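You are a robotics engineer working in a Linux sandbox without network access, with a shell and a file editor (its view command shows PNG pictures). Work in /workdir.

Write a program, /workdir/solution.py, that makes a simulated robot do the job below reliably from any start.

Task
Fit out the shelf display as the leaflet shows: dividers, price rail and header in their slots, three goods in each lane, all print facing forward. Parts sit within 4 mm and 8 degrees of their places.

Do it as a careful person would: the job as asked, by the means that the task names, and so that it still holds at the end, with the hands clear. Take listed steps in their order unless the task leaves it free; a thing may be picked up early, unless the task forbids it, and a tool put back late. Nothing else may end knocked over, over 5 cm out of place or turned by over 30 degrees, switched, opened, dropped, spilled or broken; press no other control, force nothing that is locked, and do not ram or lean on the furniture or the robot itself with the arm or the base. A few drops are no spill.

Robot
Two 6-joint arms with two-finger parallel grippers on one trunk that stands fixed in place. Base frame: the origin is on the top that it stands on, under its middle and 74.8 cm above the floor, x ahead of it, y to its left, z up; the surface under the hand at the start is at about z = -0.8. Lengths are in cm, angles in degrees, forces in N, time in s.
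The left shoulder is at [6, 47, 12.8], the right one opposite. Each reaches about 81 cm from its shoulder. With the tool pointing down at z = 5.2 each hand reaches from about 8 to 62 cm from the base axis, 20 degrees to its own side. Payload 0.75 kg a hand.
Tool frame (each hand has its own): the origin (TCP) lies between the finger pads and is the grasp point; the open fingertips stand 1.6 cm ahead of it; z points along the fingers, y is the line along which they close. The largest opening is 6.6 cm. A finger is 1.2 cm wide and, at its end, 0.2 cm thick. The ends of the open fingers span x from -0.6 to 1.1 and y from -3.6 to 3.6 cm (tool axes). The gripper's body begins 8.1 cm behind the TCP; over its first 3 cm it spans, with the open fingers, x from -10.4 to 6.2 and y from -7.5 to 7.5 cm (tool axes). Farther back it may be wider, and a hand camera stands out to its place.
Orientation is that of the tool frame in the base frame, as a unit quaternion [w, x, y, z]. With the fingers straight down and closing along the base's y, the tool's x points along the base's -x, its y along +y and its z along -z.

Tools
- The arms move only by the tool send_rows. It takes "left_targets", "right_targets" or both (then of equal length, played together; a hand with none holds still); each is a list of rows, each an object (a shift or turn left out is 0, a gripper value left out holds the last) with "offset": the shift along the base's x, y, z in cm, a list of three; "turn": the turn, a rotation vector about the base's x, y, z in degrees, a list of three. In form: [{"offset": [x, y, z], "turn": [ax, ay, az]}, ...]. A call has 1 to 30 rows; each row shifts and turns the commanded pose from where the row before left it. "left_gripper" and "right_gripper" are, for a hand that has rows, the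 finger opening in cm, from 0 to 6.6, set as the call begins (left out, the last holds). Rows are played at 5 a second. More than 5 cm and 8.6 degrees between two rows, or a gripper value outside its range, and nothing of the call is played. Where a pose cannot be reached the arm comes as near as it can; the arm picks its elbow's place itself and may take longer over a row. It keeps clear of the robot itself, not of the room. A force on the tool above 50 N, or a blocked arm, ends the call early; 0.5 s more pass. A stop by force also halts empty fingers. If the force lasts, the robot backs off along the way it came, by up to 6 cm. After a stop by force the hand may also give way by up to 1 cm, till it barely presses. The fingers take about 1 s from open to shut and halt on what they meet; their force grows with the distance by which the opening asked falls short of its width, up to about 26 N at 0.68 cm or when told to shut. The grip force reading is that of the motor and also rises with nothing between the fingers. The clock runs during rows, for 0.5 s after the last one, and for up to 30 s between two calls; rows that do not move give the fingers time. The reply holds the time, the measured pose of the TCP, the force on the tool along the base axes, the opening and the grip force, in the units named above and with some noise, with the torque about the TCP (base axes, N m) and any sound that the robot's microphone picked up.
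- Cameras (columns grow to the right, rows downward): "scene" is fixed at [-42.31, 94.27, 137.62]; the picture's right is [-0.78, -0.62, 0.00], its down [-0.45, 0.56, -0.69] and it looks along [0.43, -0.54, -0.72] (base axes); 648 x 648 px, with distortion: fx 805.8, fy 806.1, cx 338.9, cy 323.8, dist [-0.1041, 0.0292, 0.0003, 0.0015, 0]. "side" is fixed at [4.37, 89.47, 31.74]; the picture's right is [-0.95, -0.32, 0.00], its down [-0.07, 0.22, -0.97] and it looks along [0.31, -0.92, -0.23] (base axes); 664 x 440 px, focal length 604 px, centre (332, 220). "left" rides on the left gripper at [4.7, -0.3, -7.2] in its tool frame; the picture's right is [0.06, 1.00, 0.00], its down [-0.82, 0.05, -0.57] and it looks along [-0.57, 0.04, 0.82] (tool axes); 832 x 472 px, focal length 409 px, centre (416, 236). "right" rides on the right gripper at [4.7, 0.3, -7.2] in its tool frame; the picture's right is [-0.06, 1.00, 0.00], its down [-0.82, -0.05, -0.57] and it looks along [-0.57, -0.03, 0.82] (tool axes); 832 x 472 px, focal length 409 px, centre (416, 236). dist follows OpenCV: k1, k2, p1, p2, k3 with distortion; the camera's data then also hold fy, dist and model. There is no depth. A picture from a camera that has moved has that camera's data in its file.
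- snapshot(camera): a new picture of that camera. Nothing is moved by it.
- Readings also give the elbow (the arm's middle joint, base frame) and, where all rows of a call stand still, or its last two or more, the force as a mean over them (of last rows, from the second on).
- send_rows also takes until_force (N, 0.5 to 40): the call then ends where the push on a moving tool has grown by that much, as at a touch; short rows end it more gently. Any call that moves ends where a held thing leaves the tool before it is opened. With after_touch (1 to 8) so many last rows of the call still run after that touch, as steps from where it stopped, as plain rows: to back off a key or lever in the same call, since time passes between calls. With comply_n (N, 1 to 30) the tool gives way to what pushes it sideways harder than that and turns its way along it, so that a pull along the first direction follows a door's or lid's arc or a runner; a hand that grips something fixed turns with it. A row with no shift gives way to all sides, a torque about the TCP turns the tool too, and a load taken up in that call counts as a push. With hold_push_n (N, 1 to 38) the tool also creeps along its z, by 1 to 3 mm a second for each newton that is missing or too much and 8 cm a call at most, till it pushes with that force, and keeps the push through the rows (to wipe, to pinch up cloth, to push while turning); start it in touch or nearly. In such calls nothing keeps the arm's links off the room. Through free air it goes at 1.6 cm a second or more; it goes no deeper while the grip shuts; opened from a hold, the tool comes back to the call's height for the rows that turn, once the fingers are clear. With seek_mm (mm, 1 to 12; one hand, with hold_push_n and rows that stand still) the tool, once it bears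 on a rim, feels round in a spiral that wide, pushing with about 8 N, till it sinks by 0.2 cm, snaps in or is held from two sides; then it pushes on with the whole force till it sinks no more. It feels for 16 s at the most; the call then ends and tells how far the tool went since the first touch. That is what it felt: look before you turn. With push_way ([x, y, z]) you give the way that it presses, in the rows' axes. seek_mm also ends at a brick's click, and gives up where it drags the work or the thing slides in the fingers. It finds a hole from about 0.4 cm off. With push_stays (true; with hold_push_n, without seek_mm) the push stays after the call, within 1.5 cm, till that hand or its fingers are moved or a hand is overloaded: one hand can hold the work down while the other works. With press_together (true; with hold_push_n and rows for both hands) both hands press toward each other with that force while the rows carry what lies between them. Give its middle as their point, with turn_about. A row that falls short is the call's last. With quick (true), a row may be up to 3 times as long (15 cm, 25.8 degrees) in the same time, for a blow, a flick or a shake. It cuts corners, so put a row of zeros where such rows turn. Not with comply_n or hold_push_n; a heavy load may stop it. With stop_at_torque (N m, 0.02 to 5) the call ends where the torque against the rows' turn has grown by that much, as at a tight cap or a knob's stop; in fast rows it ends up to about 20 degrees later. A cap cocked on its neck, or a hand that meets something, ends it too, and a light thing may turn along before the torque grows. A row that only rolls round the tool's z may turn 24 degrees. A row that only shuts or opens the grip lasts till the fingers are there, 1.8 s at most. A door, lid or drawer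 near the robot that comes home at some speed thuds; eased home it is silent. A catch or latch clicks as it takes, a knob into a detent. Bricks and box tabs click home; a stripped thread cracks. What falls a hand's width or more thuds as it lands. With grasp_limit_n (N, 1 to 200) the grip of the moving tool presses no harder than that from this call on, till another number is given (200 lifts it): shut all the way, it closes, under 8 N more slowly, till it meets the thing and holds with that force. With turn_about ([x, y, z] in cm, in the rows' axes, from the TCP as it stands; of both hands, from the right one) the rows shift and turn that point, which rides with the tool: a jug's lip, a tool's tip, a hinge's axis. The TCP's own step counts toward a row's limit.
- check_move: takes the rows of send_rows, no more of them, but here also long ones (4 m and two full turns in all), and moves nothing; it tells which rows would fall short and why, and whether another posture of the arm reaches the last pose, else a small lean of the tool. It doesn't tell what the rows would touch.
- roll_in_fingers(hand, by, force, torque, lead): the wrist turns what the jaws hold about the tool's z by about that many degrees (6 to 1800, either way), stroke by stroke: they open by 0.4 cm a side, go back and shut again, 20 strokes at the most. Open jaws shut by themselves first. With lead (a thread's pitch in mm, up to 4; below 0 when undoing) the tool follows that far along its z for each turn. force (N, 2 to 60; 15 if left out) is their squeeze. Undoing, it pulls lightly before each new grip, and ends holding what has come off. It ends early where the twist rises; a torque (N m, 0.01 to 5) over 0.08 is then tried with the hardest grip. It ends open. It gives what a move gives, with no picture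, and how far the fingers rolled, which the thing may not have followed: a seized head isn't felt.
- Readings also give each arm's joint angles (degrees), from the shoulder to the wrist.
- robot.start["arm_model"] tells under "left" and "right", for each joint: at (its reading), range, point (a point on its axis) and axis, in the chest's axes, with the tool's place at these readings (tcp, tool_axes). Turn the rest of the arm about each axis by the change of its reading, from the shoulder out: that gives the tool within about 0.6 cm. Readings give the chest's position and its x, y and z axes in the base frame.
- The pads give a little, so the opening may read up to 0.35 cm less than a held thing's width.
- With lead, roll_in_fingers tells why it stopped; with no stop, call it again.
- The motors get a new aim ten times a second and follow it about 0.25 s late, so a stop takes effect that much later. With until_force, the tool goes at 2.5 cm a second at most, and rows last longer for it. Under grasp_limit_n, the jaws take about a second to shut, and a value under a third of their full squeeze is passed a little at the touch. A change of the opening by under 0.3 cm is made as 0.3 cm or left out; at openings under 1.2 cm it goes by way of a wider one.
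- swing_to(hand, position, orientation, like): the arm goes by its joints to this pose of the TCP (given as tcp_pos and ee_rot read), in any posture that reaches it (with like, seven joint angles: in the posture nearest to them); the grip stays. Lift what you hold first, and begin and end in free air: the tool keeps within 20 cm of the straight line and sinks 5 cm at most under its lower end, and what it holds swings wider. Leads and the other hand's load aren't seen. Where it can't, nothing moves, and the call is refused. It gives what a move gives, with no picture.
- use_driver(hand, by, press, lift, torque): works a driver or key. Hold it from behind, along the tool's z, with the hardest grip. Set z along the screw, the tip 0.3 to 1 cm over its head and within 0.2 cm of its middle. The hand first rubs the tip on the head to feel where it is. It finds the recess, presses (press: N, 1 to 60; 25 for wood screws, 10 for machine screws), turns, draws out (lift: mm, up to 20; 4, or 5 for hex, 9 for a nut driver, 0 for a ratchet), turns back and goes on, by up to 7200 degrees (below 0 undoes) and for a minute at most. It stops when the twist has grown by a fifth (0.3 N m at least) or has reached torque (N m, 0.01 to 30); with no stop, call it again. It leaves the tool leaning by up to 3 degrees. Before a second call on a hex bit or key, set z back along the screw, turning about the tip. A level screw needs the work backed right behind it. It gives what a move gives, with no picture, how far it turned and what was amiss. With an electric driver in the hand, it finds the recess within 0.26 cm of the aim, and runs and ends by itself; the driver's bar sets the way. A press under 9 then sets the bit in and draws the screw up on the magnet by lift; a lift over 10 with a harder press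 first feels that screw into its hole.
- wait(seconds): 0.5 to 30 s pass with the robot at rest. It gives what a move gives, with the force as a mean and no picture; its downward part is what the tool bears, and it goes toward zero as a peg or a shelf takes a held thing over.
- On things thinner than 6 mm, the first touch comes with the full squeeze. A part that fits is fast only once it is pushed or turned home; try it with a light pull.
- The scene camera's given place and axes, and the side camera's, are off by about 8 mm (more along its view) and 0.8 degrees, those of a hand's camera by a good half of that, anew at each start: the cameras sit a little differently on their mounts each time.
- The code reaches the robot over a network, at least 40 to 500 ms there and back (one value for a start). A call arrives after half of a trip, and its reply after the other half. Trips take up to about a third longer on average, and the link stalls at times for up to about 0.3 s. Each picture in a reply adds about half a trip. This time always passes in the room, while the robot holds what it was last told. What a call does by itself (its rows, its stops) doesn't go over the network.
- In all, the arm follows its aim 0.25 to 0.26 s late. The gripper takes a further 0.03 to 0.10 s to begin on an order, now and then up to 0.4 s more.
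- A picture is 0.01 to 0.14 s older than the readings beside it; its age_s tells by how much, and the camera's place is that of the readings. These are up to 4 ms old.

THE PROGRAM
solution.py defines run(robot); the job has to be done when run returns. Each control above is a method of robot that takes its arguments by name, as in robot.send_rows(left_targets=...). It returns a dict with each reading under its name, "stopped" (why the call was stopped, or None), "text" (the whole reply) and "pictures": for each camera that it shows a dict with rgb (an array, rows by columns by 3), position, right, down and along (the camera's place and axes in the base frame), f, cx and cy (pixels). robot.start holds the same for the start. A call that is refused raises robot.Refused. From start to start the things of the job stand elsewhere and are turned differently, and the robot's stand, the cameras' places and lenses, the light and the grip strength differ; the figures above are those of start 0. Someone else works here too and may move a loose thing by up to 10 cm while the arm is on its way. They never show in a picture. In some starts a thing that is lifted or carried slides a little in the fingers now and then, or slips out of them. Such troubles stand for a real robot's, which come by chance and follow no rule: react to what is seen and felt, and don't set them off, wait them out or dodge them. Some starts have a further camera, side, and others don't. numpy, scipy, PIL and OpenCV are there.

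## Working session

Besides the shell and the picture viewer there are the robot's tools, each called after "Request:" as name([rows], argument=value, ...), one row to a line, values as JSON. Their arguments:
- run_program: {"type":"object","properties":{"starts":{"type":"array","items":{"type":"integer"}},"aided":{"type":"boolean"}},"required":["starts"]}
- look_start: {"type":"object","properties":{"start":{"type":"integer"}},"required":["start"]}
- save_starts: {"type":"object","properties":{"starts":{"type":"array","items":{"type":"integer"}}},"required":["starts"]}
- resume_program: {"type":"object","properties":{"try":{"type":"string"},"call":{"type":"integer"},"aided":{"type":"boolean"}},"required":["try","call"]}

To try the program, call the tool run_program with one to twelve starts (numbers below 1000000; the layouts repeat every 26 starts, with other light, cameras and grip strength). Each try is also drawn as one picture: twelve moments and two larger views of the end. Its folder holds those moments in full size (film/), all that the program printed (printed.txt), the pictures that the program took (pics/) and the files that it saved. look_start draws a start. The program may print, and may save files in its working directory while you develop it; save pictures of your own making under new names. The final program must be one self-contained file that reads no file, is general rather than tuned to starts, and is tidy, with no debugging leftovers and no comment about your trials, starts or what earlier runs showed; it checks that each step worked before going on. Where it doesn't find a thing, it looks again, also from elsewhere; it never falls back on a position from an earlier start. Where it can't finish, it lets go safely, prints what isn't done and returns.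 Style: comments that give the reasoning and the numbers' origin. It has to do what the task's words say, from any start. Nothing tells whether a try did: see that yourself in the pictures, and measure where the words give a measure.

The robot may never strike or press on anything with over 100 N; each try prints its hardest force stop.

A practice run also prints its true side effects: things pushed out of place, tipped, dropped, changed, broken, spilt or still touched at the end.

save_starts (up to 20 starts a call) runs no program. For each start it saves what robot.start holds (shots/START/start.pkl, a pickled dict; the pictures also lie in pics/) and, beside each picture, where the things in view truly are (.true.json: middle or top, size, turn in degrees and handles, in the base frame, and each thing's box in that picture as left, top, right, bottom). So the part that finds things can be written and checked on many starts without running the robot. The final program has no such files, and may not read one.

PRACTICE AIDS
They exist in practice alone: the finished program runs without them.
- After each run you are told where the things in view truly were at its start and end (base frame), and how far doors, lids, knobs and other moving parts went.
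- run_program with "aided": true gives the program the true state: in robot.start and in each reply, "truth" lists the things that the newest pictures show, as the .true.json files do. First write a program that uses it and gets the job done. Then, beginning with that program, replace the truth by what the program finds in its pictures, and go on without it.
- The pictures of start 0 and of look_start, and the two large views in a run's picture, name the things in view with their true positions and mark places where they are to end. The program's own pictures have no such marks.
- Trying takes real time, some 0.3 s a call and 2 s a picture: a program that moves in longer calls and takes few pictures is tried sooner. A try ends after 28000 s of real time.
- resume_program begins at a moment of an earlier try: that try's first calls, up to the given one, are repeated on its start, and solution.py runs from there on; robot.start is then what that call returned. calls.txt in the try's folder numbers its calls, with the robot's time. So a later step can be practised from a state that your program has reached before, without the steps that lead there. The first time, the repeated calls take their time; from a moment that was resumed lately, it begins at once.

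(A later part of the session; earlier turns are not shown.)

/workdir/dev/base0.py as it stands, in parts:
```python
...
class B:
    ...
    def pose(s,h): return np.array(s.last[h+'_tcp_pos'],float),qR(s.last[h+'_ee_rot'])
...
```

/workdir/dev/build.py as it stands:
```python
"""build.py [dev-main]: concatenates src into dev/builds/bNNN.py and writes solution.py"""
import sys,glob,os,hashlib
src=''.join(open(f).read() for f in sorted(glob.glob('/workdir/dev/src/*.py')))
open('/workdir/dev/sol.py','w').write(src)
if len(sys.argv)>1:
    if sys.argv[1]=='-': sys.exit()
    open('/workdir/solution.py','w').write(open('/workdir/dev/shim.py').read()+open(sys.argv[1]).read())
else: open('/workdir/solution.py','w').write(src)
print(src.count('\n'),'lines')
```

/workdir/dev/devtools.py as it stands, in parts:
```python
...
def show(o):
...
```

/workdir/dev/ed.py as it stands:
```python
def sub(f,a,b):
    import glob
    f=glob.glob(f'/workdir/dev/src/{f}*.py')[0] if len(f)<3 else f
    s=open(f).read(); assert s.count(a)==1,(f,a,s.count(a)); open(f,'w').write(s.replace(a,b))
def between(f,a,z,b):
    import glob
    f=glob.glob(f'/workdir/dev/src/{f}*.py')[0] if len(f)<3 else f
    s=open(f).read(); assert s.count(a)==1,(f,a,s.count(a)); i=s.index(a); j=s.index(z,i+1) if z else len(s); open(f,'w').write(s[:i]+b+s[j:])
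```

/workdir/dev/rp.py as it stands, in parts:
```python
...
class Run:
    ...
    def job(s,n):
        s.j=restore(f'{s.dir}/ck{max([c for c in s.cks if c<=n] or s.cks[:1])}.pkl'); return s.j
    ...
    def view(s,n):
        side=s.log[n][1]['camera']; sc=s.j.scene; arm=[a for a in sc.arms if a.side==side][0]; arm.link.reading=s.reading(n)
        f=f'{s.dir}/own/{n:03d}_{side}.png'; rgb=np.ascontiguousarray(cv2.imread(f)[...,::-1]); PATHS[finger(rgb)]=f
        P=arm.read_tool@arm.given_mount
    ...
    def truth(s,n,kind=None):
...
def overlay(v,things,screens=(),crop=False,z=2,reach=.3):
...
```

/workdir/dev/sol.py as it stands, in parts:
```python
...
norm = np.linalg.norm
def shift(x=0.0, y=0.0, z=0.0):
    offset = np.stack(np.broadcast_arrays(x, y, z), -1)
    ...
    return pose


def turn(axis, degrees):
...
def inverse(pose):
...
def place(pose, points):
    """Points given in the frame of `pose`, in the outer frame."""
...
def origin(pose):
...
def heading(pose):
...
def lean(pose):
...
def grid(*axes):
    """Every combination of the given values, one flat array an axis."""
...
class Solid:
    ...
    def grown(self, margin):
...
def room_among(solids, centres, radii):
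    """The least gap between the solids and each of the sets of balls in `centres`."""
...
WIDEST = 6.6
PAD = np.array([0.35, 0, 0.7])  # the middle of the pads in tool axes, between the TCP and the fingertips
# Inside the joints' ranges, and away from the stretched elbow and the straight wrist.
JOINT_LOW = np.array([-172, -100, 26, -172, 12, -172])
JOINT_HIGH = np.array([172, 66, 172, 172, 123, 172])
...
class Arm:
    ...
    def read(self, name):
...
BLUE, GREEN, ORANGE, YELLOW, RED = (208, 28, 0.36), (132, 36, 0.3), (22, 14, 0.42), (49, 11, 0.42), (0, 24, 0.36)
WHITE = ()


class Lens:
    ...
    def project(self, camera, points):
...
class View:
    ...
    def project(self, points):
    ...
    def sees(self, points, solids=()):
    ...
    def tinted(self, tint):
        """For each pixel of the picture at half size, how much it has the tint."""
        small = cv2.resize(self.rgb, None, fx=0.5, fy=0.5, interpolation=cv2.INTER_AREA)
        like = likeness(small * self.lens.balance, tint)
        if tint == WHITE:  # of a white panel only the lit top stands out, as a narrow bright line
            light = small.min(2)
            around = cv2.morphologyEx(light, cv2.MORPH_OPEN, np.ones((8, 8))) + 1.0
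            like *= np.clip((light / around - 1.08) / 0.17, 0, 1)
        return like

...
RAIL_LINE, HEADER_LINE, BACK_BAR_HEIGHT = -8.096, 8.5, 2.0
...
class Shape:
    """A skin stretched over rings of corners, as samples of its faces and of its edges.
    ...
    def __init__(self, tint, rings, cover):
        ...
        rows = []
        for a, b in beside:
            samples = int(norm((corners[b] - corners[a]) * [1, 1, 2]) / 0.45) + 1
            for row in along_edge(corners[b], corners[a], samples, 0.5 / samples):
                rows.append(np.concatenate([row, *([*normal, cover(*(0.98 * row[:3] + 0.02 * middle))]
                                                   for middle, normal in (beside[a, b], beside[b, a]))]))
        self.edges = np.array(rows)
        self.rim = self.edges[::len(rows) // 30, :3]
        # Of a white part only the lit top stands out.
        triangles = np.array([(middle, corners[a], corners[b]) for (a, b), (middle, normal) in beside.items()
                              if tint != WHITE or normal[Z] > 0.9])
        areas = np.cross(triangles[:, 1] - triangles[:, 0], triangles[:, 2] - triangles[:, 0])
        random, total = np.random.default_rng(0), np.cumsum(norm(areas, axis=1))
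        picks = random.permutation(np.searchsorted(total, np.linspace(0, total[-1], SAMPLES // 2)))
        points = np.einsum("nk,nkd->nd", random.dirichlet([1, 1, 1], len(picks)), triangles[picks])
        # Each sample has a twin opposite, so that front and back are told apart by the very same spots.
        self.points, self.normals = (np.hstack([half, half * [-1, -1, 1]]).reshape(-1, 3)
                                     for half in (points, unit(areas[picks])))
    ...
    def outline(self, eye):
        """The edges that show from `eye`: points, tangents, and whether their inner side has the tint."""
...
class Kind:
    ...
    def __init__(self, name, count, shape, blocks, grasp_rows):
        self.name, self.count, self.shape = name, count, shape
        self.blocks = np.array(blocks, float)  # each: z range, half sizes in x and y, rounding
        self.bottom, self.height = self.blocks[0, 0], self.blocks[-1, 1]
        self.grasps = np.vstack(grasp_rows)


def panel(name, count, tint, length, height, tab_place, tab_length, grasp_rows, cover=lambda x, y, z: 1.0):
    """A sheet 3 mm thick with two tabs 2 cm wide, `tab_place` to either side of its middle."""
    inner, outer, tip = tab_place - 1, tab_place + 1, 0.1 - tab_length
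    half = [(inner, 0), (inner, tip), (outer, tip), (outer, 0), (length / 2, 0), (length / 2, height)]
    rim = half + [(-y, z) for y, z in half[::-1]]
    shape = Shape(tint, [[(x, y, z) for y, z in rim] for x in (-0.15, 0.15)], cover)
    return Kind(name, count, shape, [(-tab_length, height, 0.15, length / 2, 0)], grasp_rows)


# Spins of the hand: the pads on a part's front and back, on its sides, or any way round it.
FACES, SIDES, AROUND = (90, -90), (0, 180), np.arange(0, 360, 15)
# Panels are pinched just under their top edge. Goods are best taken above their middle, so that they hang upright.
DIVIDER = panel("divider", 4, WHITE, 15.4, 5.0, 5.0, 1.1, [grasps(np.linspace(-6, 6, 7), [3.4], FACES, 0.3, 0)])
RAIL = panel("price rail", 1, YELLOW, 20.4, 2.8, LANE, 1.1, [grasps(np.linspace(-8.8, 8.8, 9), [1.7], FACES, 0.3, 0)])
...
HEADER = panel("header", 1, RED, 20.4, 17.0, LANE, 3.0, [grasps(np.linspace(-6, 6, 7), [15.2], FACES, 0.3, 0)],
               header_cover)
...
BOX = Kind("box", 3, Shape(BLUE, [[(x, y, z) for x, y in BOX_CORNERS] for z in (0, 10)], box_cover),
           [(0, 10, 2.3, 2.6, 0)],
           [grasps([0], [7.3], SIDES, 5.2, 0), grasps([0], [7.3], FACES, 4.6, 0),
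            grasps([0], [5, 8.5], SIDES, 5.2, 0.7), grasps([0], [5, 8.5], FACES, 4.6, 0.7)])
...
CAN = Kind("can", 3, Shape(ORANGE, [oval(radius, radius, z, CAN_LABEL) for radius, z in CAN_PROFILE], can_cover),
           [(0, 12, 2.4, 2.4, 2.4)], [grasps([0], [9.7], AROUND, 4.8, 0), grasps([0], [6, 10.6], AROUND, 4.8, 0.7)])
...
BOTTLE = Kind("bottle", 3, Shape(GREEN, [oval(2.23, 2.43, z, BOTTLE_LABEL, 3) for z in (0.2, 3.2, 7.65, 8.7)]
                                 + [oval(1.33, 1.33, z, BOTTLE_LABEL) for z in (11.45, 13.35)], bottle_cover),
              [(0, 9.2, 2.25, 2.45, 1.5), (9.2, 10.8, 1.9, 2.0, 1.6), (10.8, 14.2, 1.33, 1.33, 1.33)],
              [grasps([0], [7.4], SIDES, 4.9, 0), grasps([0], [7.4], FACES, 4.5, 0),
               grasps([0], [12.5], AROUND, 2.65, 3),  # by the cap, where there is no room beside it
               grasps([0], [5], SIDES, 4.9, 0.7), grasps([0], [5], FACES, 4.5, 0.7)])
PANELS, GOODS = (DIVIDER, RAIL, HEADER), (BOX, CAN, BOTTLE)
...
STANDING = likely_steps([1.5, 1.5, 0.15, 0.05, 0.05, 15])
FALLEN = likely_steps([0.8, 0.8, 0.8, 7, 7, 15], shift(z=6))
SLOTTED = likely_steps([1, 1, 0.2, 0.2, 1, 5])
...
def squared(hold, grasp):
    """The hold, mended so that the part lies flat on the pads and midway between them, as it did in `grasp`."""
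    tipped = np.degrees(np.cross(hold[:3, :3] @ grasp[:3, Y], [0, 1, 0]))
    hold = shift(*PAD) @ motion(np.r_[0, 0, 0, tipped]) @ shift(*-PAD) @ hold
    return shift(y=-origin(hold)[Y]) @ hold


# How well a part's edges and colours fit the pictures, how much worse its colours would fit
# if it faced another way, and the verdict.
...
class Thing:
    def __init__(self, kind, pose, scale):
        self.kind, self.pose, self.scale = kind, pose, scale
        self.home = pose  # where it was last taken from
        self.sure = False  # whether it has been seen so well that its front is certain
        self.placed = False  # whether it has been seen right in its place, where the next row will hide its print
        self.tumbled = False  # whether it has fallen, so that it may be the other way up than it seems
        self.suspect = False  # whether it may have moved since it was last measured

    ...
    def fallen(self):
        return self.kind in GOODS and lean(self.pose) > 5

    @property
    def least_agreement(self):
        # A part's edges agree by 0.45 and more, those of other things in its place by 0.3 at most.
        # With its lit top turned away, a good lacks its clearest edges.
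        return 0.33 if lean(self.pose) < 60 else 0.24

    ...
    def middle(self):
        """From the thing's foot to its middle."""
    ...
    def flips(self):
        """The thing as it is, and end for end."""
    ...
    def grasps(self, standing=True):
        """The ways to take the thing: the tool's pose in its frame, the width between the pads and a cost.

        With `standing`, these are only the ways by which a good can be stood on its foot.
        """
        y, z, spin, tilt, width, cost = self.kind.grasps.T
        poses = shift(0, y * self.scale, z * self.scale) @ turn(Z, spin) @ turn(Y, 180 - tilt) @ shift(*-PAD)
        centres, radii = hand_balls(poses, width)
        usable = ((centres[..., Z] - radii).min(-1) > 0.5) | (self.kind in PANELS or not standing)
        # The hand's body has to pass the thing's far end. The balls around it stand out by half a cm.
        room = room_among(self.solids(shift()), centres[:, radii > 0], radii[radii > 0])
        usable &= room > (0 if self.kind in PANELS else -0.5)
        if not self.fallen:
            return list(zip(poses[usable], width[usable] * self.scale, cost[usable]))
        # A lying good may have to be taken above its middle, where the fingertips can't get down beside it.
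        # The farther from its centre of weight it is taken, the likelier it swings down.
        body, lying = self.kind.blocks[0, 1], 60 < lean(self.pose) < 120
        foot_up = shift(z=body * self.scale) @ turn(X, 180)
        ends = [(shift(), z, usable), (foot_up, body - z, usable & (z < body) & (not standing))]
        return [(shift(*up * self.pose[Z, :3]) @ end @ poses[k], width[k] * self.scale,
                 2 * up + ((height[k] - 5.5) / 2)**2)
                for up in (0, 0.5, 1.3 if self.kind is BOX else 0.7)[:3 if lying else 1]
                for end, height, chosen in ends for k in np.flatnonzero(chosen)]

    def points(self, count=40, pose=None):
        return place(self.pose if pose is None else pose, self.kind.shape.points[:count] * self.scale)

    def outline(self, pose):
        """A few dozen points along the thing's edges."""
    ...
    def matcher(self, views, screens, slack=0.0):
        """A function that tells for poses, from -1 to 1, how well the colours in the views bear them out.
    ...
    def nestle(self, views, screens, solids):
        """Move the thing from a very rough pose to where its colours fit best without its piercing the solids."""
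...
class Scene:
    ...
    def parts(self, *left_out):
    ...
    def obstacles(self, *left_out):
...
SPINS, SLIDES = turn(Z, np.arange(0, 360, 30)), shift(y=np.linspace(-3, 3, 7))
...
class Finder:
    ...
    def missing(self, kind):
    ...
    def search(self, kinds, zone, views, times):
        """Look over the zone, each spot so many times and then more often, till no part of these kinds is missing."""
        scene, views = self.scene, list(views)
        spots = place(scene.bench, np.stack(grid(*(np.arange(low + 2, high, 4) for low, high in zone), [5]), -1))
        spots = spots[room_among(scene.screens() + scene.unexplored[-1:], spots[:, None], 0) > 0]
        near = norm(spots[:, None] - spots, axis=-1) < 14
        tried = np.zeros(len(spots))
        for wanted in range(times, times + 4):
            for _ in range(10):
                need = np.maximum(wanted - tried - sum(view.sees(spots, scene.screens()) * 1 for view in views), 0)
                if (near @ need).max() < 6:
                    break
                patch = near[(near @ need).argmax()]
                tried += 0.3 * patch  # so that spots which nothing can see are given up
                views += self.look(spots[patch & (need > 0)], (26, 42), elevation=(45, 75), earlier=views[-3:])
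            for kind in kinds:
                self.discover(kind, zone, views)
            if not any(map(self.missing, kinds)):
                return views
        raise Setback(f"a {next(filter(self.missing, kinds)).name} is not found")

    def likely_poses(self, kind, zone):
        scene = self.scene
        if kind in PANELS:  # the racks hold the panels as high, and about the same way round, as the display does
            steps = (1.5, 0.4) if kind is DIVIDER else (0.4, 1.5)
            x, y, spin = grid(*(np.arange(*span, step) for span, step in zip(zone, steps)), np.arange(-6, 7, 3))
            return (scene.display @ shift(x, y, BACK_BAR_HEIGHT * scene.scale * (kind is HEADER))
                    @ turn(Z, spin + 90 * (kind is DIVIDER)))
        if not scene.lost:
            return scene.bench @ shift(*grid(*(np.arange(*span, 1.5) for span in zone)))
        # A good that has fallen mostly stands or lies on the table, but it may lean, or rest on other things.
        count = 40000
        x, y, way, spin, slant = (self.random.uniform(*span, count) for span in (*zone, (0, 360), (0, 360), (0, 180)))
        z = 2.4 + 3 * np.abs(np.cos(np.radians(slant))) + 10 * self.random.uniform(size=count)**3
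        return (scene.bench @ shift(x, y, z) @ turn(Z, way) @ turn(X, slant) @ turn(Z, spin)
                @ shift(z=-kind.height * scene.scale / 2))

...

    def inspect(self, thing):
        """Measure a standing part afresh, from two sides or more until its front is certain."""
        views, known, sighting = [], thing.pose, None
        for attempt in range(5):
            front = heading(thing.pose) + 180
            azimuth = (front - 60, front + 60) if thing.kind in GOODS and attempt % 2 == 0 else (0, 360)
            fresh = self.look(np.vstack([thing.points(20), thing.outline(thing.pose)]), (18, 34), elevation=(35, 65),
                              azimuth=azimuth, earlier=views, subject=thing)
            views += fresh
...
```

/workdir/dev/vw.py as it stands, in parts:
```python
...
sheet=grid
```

```bash
cd /workdir/dev; cat ed.py; sed -n 1,32p src/a_geom.py; grep -n "kind\.shape\|\.fallen\|tumbled" src/*.py | cut -c1-170
```

```text
def sub(f,a,b):
    import glob
    f=glob.glob(f'/workdir/dev/src/{f}*.py')[0] if len(f)<3 else f
    s=open(f).read(); assert s.count(a)==1,(f,a,s.count(a)); open(f,'w').write(s.replace(a,b))
def between(f,a,z,b):
    import glob
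    f=glob.glob(f'/workdir/dev/src/{f}*.py')[0] if len(f)<3 else f
    s=open(f).read(); assert s.count(a)==1,(f,a,s.count(a)); i=s.index(a); j=s.index(z,i+1) if z else len(s); open(f,'w').write(s[:i]+b+s[j:])
"""Fit out the shelf display: four dividers, the price rail, nine goods and the header, in the leaflet's order.

The slots leave half a millimetre of play, while the arms' readings are off by millimetres and
degrees. So the program first calibrates both arms against the slots of the display's base, and
then finds every part by fitting its shape to the hand cameras' pictures.

From there on it works in rounds of looking and acting. A round measures the part that the next
step needs and takes it one stage on: it is picked up, changes grips, or is put in its place while
the other hand watches how it sits in the fingers. A step counts as done only when its part has
been measured in place after the hand has left it. Whatever goes amiss raises a Setback, and the
next round sets out from what is then seen and felt.

The file runs from the general to the particular: geometry, the arms, pictures, calibration,
the parts, the room, routes, finding, grips, handling, and last the job itself.
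"""

import copy
import heapq
import itertools
from collections import Counter, namedtuple
from contextlib import suppress
from functools import cached_property

import cv2
import numpy as np
from scipy import ndimage
from scipy.optimize import least_squares
from scipy.spatial.transform import Rotation

# ---------------------------------------------------------------------------
# Poses are 4 x 4 matrices in cm, angles are in degrees. The helpers also take
# stacks of them, so that thousands of candidates can be weighed at once.
src/f_things.py:183:        self.tumbled = False  # whether it has fallen, so that it may be the other way up than it seems
src/f_things.py:199:        return shift(z=self.kind.shape.points[:, Z].mean() * self.scale)
src/f_things.py:226:        if not self.fallen:
src/f_things.py:239:        return place(self.pose if pose is None else pose, self.kind.shape.points[:count] * self.scale)
src/f_things.py:243:        return place(pose, self.kind.shape.rim * self.scale)
src/f_things.py:251:        shape = self.kind.shape
src/f_things.py:296:        camera, tint = inverse(self.pose) @ view.pose, self.kind.shape.tint
src/f_things.py:297:        points, tangents, tinted = self.kind.shape.outline(origin(camera) / self.scale)
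src/i_find.py:152:        trials, solids, good.tumbled = [], self.scene.obstacles(), True
src/i_find.py:166:        if thing.fallen:
src/i_find.py:170:            if thing.fallen:
src/i_find.py:203:        if thing.kind is CAN and thing.tumbled:
src/i_find.py:215:                light, can.tumbled = views[0].colours(views[0].project(spots)).mean(-1), False
src/j_plan.py:83:        return plan if np.isfinite(plan.cost) or not thing.fallen else self.lay_over(thing, goal)
src/j_plan.py:121:        direct += np.inf if thing.fallen and lean(thing.pose) > 30 else self.carrying(firsts, thing.pose, goal)
src/k_work.py:93:        if thing.fallen:  # taken off its middle, it may swing down
src/k_work.py:181:        skin = place(shift(x, y, 0.5) @ goal, good.kind.shape.edges[::3, :3] * good.scale)
src/l_job.py:55:            if thing.fallen or apart(thing.pose, goal) < 3 or len(spares) == 1:
```

```bash
cd /workdir/dev; cat > e30.py <<'E'
from ed import *
sub('d','''WHITE = ()
''','''# White has no hue. It is told by being brighter than what lies around it, and is given by the most pixels that it
# may span in a picture of half size: the lit top of a divider that stands, and the lit face of one that lies.
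WHITE, BROAD_WHITE = (8,), (64,)
''')
sub('d','''        if tint == WHITE:  # of a white panel only the lit top stands out, as a narrow bright line
''','''        if tint in (WHITE, BROAD_WHITE):
''')
sub('d','np.ones((8, 8))','np.ones(2 * tint, np.uint8)')
sub('d','''    if tint == WHITE:
        return''','''    if tint in (WHITE, BROAD_WHITE):
        return''')
sub('f','''        # Of a white part only the lit top stands out.
''','''        # Of a white part that stands, only the lit top stands out.
''')
sub('f','''        self.name, self.count, self.shape = name, count, shape
''','''        self.name, self.count, self.shape, self.fallen_shape = name, count, shape, shape
''')
between('f','def panel(','\n\n# Spins of the hand','''class Panel(Kind):
    """A sheet 3 mm thick with two tabs 2 cm wide, `tab_place` to either side of its middle."""

    def __init__(self, name, count, tint, length, height, tab_place, tab_length, grasp_rows, cover=lambda x, y, z: 1.0):
        inner, outer, tip = tab_place - 1, tab_place + 1, 0.1 - tab_length
        half = [(inner, 0), (inner, tip), (outer, tip), (outer, 0), (length / 2, 0), (length / 2, height)]
        rim = half + [(-y, z) for y, z in half[::-1]]
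        rings = [[(x, y, z) for y, z in rim] for x in (-0.15, 0.15)]
        blocks = [(-tab_length, height, 0.15, length / 2, 0)]
        super().__init__(name, count, Shape(tint, rings, cover), blocks, grasp_rows)
        self.fallen_shape = Shape(BROAD_WHITE if tint == WHITE else tint, rings, cover)
        # Lying flat, it is taken by its rim: by its top and bottom edges, or by the sides of a tab, where the fingers
        # keep 3 mm off the sheet. Each way: y and z, the pads' turn in the sheet's plane, their width and a cost.
        self.rim_grasps = ([(y, height / 2, 90, height, (y / 4)**2) for y in (-2.5, 0, 2.5) if height < WIDEST]
                           + [(y, -0.9, 0, 2, 1) for y in (-tab_place, tab_place)])
''')
for n in ('DIVIDER','RAIL','HEADER'): sub('f',n+' = panel(',n+' = Panel(')
sub('f','''    return shift(y=-origin(hold)[Y]) @ hold''','''    return shift(y=origin(inverse(grasp))[Y] - origin(hold)[Y]) @ hold''')
sub('f','''        return self.kind in GOODS and lean(self.pose) > 5
''','''        return lean(self.pose) > 5 if self.kind in GOODS else self.tumbled

    @property
    def shape(self):
        return self.kind.fallen_shape if self.tumbled else self.kind.shape
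''')
sub('f','return 0.33 if lean(self.pose) < 60 else 0.24','return 0.24 if self.kind in GOODS and lean(self.pose) > 60 else 0.33')
sub('f','shift(z=self.kind.shape.points[:, Z]','shift(z=self.shape.points[:, Z]')
sub('f','self.kind.shape.points[:count]','self.shape.points[:count]')
sub('f','        shape = self.kind.shape\n','        shape = self.shape\n')
sub('f','''        if not self.fallen:
            return list(zip(poses[usable], width[usable] * self.scale, cost[usable]))
''','''        if self.kind in PANELS or not self.fallen:
            ways = list(zip(poses[usable], width[usable] * self.scale, cost[usable]))
            return ways + self.rim_grasps() if self.fallen else ways
''')
between('f','''        return [(shift(*up * self.pose[Z, :3]) @ end @ poses[k]''','''    def points(''','''        return [(end @ poses[k] @ shift(*(self.pose @ end @ poses[k])[Z, :3] * [up, 0, up]), width[k] * self.scale,
                 2 * up + ((height[k] - 5.5) / 2)**2)
                for up in (0, 0.5, 1.3 if self.kind is BOX else 0.7)[:3 if lying else 1]
                for end, height, chosen in ends for k in np.flatnonzero(chosen)]

    def rim_grasps(self):
        """The ways to take a panel by its rim, from either face, with the fingertips still just over it."""
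        return [(shift(0, y * self.scale, z * self.scale) @ turn(X, roll + spin) @ turn(Y, face + tilt)
                 @ shift(*-TIP) @ shift(z=-HOVER), width * self.scale, cost + (tilt / 15)**2)
                for y, z, roll, width, cost in self.kind.rim_grasps
                for spin, face, tilt in itertools.product(SIDES, FACES, (-15, 0, 15))]

''')
sub('f','''# How well a part's edges and colours fit''','''HOVER = 0.4  # over a lying panel's middle plane: half its thickness, and what its height may be misjudged by

# How well a part's edges and colours fit''')
sub('c','''between the TCP and the fingertips
''','''between the TCP and the fingertips
TIP = np.array([0.48, 0, 1.58])  # the middle of their front edges
''')
# finding
between('i','''    def likely_poses(''','''    def inspect(''','''    def likely_poses(self, kind, zone, dropped):
        scene = self.scene
        if dropped:  # it mostly lies on the table, but may lean or rest on other things; a panel seldom stays on edge
            spans, power = (*zone, (0, 1), (0, 360), (-1, 1), (-1, 1)), 5 if kind in PANELS else 1
            x, y, z, way, slant, spin = (self.random.uniform(*span, 40000) for span in spans)
            turns = (turn(Z, way) @ turn(X, 90 + 90 * slant**power) @ turn(Z, 90 + 180 * spin**power)
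                     @ shift(z=-kind.height * scene.scale / 2))
            return scene.bench @ shift(x, y, 10 * z**3 - place(turns, kind.shape.rim * scene.scale)[..., Z].min(-1)) @ turns
        if kind in GOODS:
            return scene.bench @ shift(*grid(*(np.arange(*span, 1.5) for span in zone)))
        # The racks hold the panels as high, and about the same way round, as the display does.
        steps = (1.5, 0.4) if kind is DIVIDER else (0.4, 1.5)
        x, y, spin = grid(*(np.arange(*span, step) for span, step in zip(zone, steps)), np.arange(-6, 7, 3))
        return (scene.display @ shift(x, y, BACK_BAR_HEIGHT * scene.scale * (kind is HEADER))
                @ turn(Z, spin + 90 * (kind is DIVIDER)))

    def discover(self, kind, zone, views, dropped):
        """Add to the scene the missing parts of this kind that the views show in the zone, upright or `dropped`."""
        scene = self.scene
        if not self.missing(kind):
            return
        poses = self.likely_poses(kind, zone, dropped)
        views = [view for view in views if view.sees(origin(poses[::7])).any()]
        alike = [solid.grown(0.6) for thing in scene.things if thing.kind is kind for solid in thing.solids()]
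        match = Thing(kind, poses[0], scene.scale, dropped).matcher(views, alike if dropped else scene.screens(), 0.4)
        scores, middles = match(poses, 40), place(poses, [[0, 0, kind.height / 2]])
        for _ in range(self.missing(kind) + 3):
            taken = scene.parts()
            scores[room_among(taken, middles, 0) < 2] = 0
            if not self.missing(kind) or scores.max() < 0.2:
                break
            thing = Thing(kind, poses[scores.argmax()], scene.scale, dropped)
            scores[room_among(thing.solids(), middles, 0) < 1] = 0
            if (self.make_out(thing, views) if dropped else
                    self.locate(thing, views).found and room_among(taken, thing.points(), 0) > 0.1):
                scene.things.append(thing)

    def make_out(self, thing, views):
        """Find how a thing lies of which only the rough place is known; tells whether it is there."""
        trials, solids = [], self.scene.obstacles()
        for thing.pose in thing.pose @ thing.flips:
            thing.nestle(views, self.scene.screens(), solids)
            sighting = self.locate(thing, views)
            if sighting.found and room_among(solids, thing.outline(thing.pose), 0) > -0.8:
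                trials.append((sighting.edges + sighting.colour, thing.pose))
        if trials:
            thing.pose = max(trials, key=lambda trial: trial[0])[1]
        return bool(trials)

    def locate(self, thing, views):
        screens, here, flat = self.scene.screens(thing), shift([0]), thing.kind in PANELS
        if thing.fallen:
            # Only its print tells a box's ends apart, and only its tabs a panel's.
            turns = thing.flips[:1 if thing.kind in (CAN, BOTTLE) else 2, None] @ SPINS[::6 if flat else 1]
            thing.locate(views, FALLEN, screens, here if thing.sure else np.concatenate(turns))
            sighting = thing.locate(views, FALLEN / 2, screens, SLIDES if flat else shift(z=np.linspace(-1.5, 1.5, 7)))
            if thing.fallen:
                return sighting
        if flat:
            return thing.locate(views, SLOTTED, screens, here if thing.sure else SLIDES)
        thing.pose = shift(*origin(thing.pose)) @ turn(Z, heading(thing.pose))
        return thing.locate(views, STANDING, screens, here if thing.sure else SPINS)

''')
sub('i','''            for kind in kinds:
                self.discover(kind, zone, views)
''','''            for kind in kinds:
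                if kind in PANELS or not scene.lost:  # a panel that is lost may have dropped back into its rack
                    self.discover(kind, zone, views, dropped=False)
                if scene.lost:
                    self.discover(kind, zone, views, dropped=True)
''')
sub('f','''    def __init__(self, kind, pose, scale):
''','''    def __init__(self, kind, pose, scale, tumbled=False):
''')
sub('f','self.tumbled = False  #','self.tumbled = tumbled  #')
E
PYTHONPATH=. python3 e30.py; python3 build.py -; cat > p2.py <<'E'
from rp import *
import time
from multiprocessing import Pool
def one(run):
    out=[]
    R=Run(run); txt=open(R.dir+'/out.txt').read(); n=int(re.findall(r'LOST (\d+)',txt)[0]); j=R.job(n)
    sc=j.scene; lost=sc.lost[0]; kind=lost.kind
    ns=[k for k in sorted(R.log) if k>n and R.log[k][0]=='snapshot' and R.log[k][1]['camera']!='scene']
    T=[t for t in R.truth(max(R.log),kind.name)]
    known=[place(t.pose,[[0,0,2]])[0] for t in sc.things if t.kind is kind]
    T=[t for t in T if not known or min(norm(k-t['centre']) for k in known)>1.5 or t['tilt']>15]
    x,y,_=origin(inverse(sc.bench)@lost.pose); zone=((x-15,x+15),(y-15,y+15))
    first=re.findall(r'discover .*?\]\] \[(.*?)\] ->',txt.split('LOST')[1])[0]
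    cnt=int(first) if first.isdigit() else first.count('_')
    views=[R.view(k) for k in ns[:cnt]]
    loc=Finder.locate
    def loc2(f,t,v):
        a=show(t); r=loc(f,t,v); out.append(f'    {a} -> {show(t)} {np.round(r[:3],2)} {r.found} room {room_among(sc.obstacles(),t.outline(t.pose),0):.2f}'); return r
    Finder.locate=loc2
    t0=time.process_time()
    j.finder.discover(kind,zone,views,False); out.clear()
    if not j.finder.missing(kind): out.append('  STANDARD')
    j.finder.discover(kind,zone,views,True)
    Finder.locate=loc
    th=[] if j.finder.missing(kind) else sc.things[-1:]
    c=np.array(T[0]['centre'],float)
    out.append(f"{run} views {cnt} true {c} tilt {T[0]['tilt']} found {[np.round(place(t.pose,[[0,0,(kind.bottom+kind.height)/2*t.scale]])[0],2) for t in th]} {time.process_time()-t0:.1f}s")
    v=min(views,key=lambda v:norm(v.project(c[None])[0]-[416,170]))
    return out,overlay(v,th,crop=True)
if __name__=='__main__':
    runs=sys.argv[1:] or [f'043_start{s}' for s in range(12)]
    res=Pool(4).map(one,runs)
    for o,_ in res: print('\n'.join(o))
    sheet([r[1] for r in res],'a',4,1,runs)
E
python3 p2.py; cat devtools.py | head -70
```

```text
    divider<24.13 16.19 5.39 h41.6 l175.8> -> divider<24.47 15.48 0.16 h82.5 l8.0> [0.28 0.84 0.  ] False room -0.11
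    divider<26.44 16.98 0.14 h93.8 l1.0> -> divider<26.70 14.92 -0.30 h82.8 l4.5> [0.27 0.79 0.  ] False room -0.54
    divider<23.94 16.22 5.03 h-61.9 l171.8> -> divider<24.40 15.48 0.11 h-97.1 l8.7> [ 0.29  0.83 -0.  ] False room -0.09
    divider<24.35 15.98 1.48 h-88.0 l5.6> -> divider<24.04 15.50 0.15 h82.7 l9.3> [ 0.27  0.83 -0.  ] False room -0.20
    divider<36.54 17.56 4.53 h-103.2 l137.3> -> divider<37.80 20.52 0.98 h-95.2 l39.3> [0.15 0.79 0.  ] False room 0.09
    divider<31.99 20.38 0.95 h82.2 l40.5> -> divider<32.54 18.28 3.59 h-51.7 l141.2> [0.17 0.82 0.  ] False room -1.07
    divider<24.56 16.19 4.81 h-79.1 l175.7> -> divider<24.41 15.49 0.17 h-96.6 l6.7> [0.3  0.85 0.  ] False room -0.02
    divider<26.07 15.48 0.91 h-92.3 l1.6> -> divider<24.39 15.49 0.09 h-97.0 l8.3> [ 0.29  0.84 -0.  ] False room -0.11
043_start0 views 4 true [23.5 17.9 -0.6] tilt 90 found [] 10.1s
    divider<33.55 -6.36 10.24 h7.0 l91.7> -> divider<33.55 -6.89 10.00 h6.3 l91.3> [0.16 0.89 0.  ] False room 1.82
    divider<33.14 -2.57 10.43 h12.8 l94.8> -> divider<32.96 -6.52 10.19 h177.1 l85.0> [0.14 0.88 0.  ] False room 2.04
    divider<27.06 -5.55 9.24 h12.1 l87.6> -> divider<28.44 -6.05 8.84 h-177.0 l87.6> [ 0.25  0.87 -0.  ] False room 0.68
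    divider<26.69 -1.83 8.70 h-2.8 l93.7> -> divider<26.64 -1.78 8.45 h175.6 l95.1> [0.21 0.89 0.  ] False room 0.59
    divider<34.35 -7.43 8.68 h-173.9 l93.0> -> divider<34.12 -3.05 8.63 h12.9 l87.9> [0.15 0.88 0.  ] False room 0.45
    divider<36.00 -2.62 7.78 h-143.2 l161.5> -> divider<37.21 -4.56 9.97 h-115.2 l170.0> [0.2  0.87 0.  ] False room 0.82
    divider<30.54 -6.12 10.99 h7.3 l85.4> -> divider<29.79 -5.46 9.19 h6.8 l91.3> [0.25 0.89 0.  ] False room 0.89
    divider<28.54 -1.06 9.19 h8.8 l96.0> -> divider<28.63 -1.28 9.05 h-171.4 l92.9> [0.22 0.89 0.  ] False room 0.61
043_start1 views 4 true [21.8 -3.9  0.6] tilt 89 found [] 10.3s
    divider<47.28 -7.18 8.83 h109.9 l88.6> -> divider<49.74 -5.97 9.77 h-83.2 l96.7> [0.19 0.85 0.  ] False room -0.23
    divider<47.76 -2.76 12.03 h74.7 l153.4> -> divider<46.00 -3.43 10.19 h113.5 l24.9> [0.24 0.9  0.  ] False room 3.00
    divider<44.47 -1.68 11.53 h125.1 l169.5> -> divider<45.48 -1.51 6.04 h-78.3 l11.3> [0.19 0.9  0.  ] False room 3.00
    divider<42.92 -1.54 9.15 h-67.5 l21.3> -> divider<44.13 -2.59 9.19 h-71.4 l19.9> [0.21 0.88 0.  ] False room 3.00
    divider<38.67 -0.36 8.98 h-177.9 l163.3> -> divider<37.61 0.68 5.54 h-76.6 l18.7> [0.19 0.89 0.  ] False room 2.91
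    divider<33.76 -1.38 6.74 h-123.4 l11.7> -> divider<33.32 -2.75 11.24 h-66.6 l169.6> [0.15 0.9  0.  ] False room 3.00
    divider<43.40 1.92 5.49 h-71.3 l15.2> -> divider<45.36 0.30 8.81 h-12.7 l159.2> [0.16 0.89 0.  ] False room 1.63
    divider<44.43 1.48 9.40 h-150.6 l158.4> -> divider<41.67 0.65 6.55 h-60.8 l29.2> [0.2  0.88 0.  ] False room 2.09
043_start2 views 3 true [36.3 -5.5  1. ] tilt 90 found [] 8.8s
    divider<38.60 16.14 14.99 h10.1 l82.3> -> divider<37.34 15.57 14.18 h8.5 l77.6> [0.23 0.83 0.  ] False room 1.91
    divider<38.10 10.74 14.48 h-13.8 l79.1> -> divider<38.25 10.24 14.89 h-9.0 l72.6> [0.23 0.85 0.  ] False room 3.00
    divider<43.97 19.21 18.48 h61.3 l98.5> -> divider<45.93 15.19 18.82 h-22.5 l85.2> [0.25 0.81 0.  ] False room 2.27
    divider<49.75 17.39 15.05 h-3.4 l71.0> -> divider<49.71 22.23 16.40 h-133.4 l119.1> [0.28 0.76 0.  ] False room -0.18
    divider<29.77 7.31 8.79 h-153.7 l69.0> -> divider<30.38 8.10 8.66 h-153.4 l70.0> [0.22 0.88 0.  ] False room -0.06
    divider<28.23 11.01 10.21 h-151.1 l103.5> -> divider<30.53 8.04 8.87 h27.8 l69.4> [0.22 0.88 0.  ] False room 0.18
    divider<34.38 7.49 9.90 h10.8 l87.0> -> divider<34.76 7.87 10.12 h175.1 l99.9> [0.17 0.83 0.  ] False room 0.09
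    divider<37.96 15.44 14.78 h21.0 l82.3> -> divider<37.32 15.61 14.31 h-171.5 l77.3> [0.23 0.83 0.  ] False room 2.32
043_start3 views 4 true [32.8  9.8  1.6] tilt 90 found [] 9.9s
    price rail<26.52 1.79 -0.02 h14.2 l103.5> -> price rail<26.66 2.02 -0.20 h15.5 l97.1> [ 0.72  0.62 -0.  ] True room -0.10
    price rail<24.11 2.08 -0.27 h-164.1 l74.5> -> price rail<26.68 2.02 -0.23 h-164.6 l92.3> [0.73 0.6  0.  ] True room 0.09
043_start4 views 4 true [25.8  2.  -0.5] tilt 90 found [array([25.85,  1.79, -0.26])] 4.9s
  STANDARD
043_start5 views 4 true [43.6 11.2  1.9] tilt 56 found [array([45.18, 11.2 ,  1.76])] 0.7s
    divider<23.03 -6.48 13.54 h-5.1 l117.1> -> divider<23.15 -8.72 10.39 h-11.7 l53.5> [0.15 0.88 0.  ] False room 3.00
    divider<22.12 -10.24 9.48 h-17.5 l62.6> -> divider<23.27 -8.53 9.96 h168.7 l53.8> [ 0.15  0.87 -0.  ] False room 2.76
    divider<23.53 -4.68 13.28 h177.0 l97.9> -> divider<23.11 -3.43 12.93 h-174.2 l96.0> [0.15 0.87 0.  ] False room 3.00
    divider<22.43 -9.21 13.24 h171.1 l84.3> -> divider<21.92 -9.54 13.36 h175.4 l88.9> [0.15 0.87 0.  ] False room 3.00
    divider<33.29 -10.03 11.98 h-36.7 l130.4> -> divider<37.76 -9.45 10.18 h28.1 l56.1> [0.18 0.81 0.  ] False room 3.00
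    divider<31.58 -8.60 17.21 h-137.3 l73.9> -> divider<32.11 -9.19 16.96 h23.3 l76.5> [ 0.22  0.74 -0.  ] False room 3.00
    divider<22.87 -9.52 13.55 h174.2 l91.9> -> divider<22.65 -10.23 13.46 h-14.4 l94.4> [ 0.17  0.87 -0.  ] False room 3.00
    divider<22.78 -5.54 12.40 h-178.3 l84.8> -> divider<22.04 -10.30 12.76 h-18.3 l92.4> [ 0.15  0.88 -0.  ] False room 3.00
043_start6 views 3 true [14.5 11.  -0.3] tilt 90 found [] 8.4s
  STANDARD
043_start7 views 4 true [30.9 -2.3  4.9] tilt 4 found [array([31.22, -1.51,  3.23])] 1.0s
  STANDARD
043_start8 views 4 true [35.9 15.6  0.1] tilt 72 found [array([35.71, -1.42,  2.5 ])] 0.8s
    divider<24.36 15.41 10.76 h175.6 l112.4> -> divider<24.71 15.44 10.99 h6.2 l108.1> [0.09 0.89 0.  ] False room 1.64
    divider<24.37 8.66 11.59 h-170.0 l135.0> -> divider<24.56 7.04 10.28 h7.9 l116.0> [0.18 0.89 0.  ] False room -0.09
    divider<26.76 12.43 9.92 h7.2 l68.1> -> divider<26.42 16.96 9.87 h-163.9 l107.4> [0.08 0.88 0.  ] False room 1.25
    divider<29.00 11.15 7.79 h17.6 l15.2> -> divider<29.14 10.18 7.61 h-153.7 l20.2> [ 0.12  0.9  -0.  ] False room -0.08
    divider<28.45 17.58 12.52 h-179.3 l99.7> -> divider<27.76 18.37 12.81 h-0.8 l99.0> [0.11 0.88 0.  ] False room 3.00
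    divider<27.19 12.53 14.31 h-171.3 l90.6> -> divider<27.37 13.09 13.34 h-1.2 l80.8> [0.12 0.88 0.  ] False room 3.00
    divider<35.24 12.74 9.89 h-8.3 l82.3> -> divider<36.73 13.27 8.60 h-6.7 l83.9> [0.15 0.88 0.  ] False room 0.77
    divider<34.55 17.64 9.52 h20.3 l103.5> -> divider<35.80 14.26 8.61 h14.5 l78.5> [ 0.17  0.85 -0.  ] False room 1.03
043_start9 views 4 true [32.8  6.9  1.6] tilt 90 found [] 9.7s
  STANDARD
043_start10 views 4 true [25.7 -1.   3. ] tilt 0 found [array([25.34, -0.94,  2.96])] 0.7s
    price rail<42.43 6.30 2.56 h-175.9 l139.3> -> price rail<44.64 6.36 0.41 h11.7 l56.9> [0.43 0.59 0.  ] True room 0.02
    price rail<43.33 6.60 4.93 h13.0 l39.7> -> price rail<42.18 6.15 3.22 h14.3 l139.1> [0.3  0.54 0.  ] False room 0.60
043_start11 views 3 true [44.4  6.3  0. ] tilt 90 found [array([43.94,  6.23,  0.87])] 3.6s
import sys,pickle,time,os
import numpy as np, cv2
cv2.setNumThreads(1)
np.set_printoptions(suppress=True,precision=2,linewidth=200)
class Pic(np.ndarray):
    pass
PATHS={}   # id-free lookup: picture fingerprint -> file
def finger(a): return (a.shape,a[::37,::41].tobytes()[:600])
class Saver(pickle.Pickler):
    def persistent_id(s,o):
        if isinstance(o,Recorder): return ('robot',)
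        if type(o).__name__=='Kind': return ('kind',o.name)
        if isinstance(o,np.ndarray) and o.ndim==3 and o.dtype==np.uint8 and finger(o) in PATHS: return ('pic',PATHS[finger(o)])
class Loader(pickle.Unpickler):
    robot=None
    def persistent_load(s,p):
        if p[0]=='robot': return s.robot
        if p[0]=='kind':
            import sol; return [k for k in sol.PANELS+sol.GOODS if k.name==p[1]][0]
        if not hasattr(s,'c'): s.c={}
        if p[1] not in s.c:
            a=np.ascontiguousarray(cv2.imread(p[1])[...,::-1]); PATHS[finger(a)]=p[1]; s.c[p[1]]=a
        return s.c[p[1]]
def save(o,name):
    with open(name,'wb') as f: Saver(f).dump(o)
def restore(name,robot=None):
    l=Loader(open(name,'rb')); l.robot=robot; return l.load()
class Recorder:
    def __init__(s,robot):
        s.r=robot; s.start=robot.start; s.Refused=robot.Refused; s.n=0; s.log=[]; s.truth=robot.start.get('truth')
        s.stdout=sys.stdout; sys.stdout=open('out.txt','w',buffering=1); s.t0=time.time(); s.t=0
        s.note(robot.start); Recorder.me=s
    def note(s,r):
        os.makedirs('own',exist_ok=True)
        for k,p in r.get('pictures',{}).items():
            f=PATHS[finger(p['rgb'])]=os.path.abspath(f'own/{s.n:03d}_{k}.png'); cv2.imwrite(f,p['rgb'][...,::-1])
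    def __getattr__(s,name):
        f=getattr(s.r,name)
        def g(**a):
            s.n+=1
            r=f(**a); s.note(r)
            if 'truth' in r: s.truth=r['truth']
            s.t=r.get('t',s.t)
            s.log.append((s.n,name,a,{k:v for k,v in r.items() if k!='pictures'}))
            return r
        return g
    def close(s):
        pickle.dump(s.log,open('log.pkl','wb'))
        print('calls',s.n,'t',s.t,'real',round(time.time()-s.t0),'cpu',round(time.process_time()))
        sys.stdout.flush(); sys.stdout=s.stdout
NAMES={'shelf divider':'divider','price rail':'price rail','header board':'header','dish soap bottle':'bottle','scouring powder can':'can','soap pad box':'box'}
def show(o):
    import sol
    if isinstance(o,sol.Arm): return o.side
    if isinstance(o,sol.Kind): return o.name
    if isinstance(o,sol.Thing): return f'{o.kind.name}{show(o.pose)}'
    if isinstance(o,sol.View): return os.path.basename(PATHS.get(finger(o.rgb),'view'))[:-4]
    if isinstance(o,sol.Solid): return f'solid{show(o.pose)}{o.half}'
    if isinstance(o,np.ndarray):
        if o.shape==(4,4): return '<%.2f %.2f %.2f h%.1f l%.1f>'%(*sol.origin(o),sol.heading(o),sol.lean(o))
        return str(o.round(2)) if o.size<=6 else f'#{o.shape}'
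    if isinstance(o,(list,tuple)): return '['+','.join(show(x) for x in o)+']' if len(o)<7 else f'[{len(o)}]'
    if isinstance(o,(float,np.floating)): return '%.3f'%o
    return str(o)[:40]
DEPTH=[0]
def trace(sol,skip=('Mover.waypoints','Mover.route','Mover.viewpoint','Mover.go','Mover.make_room','Finder.missing','Finder.idle_arms','Finder.look','Finder.locate','Planner.costs','Planner.stations','Planner.carrying','Planner.relay','Job.goal','Worker.overhead','Job.loads','Job.spares','Job.in_place','Job.persist','Job.next_step','Job.fit_out')):
    def wrap(name,f):
        if hasattr(f,'traced'): return f
        def g(*a,**k):
            R=Recorder.me; t=time.process_time(); n=R.n; d=DEPTH[0]; DEPTH[0]+=1
```

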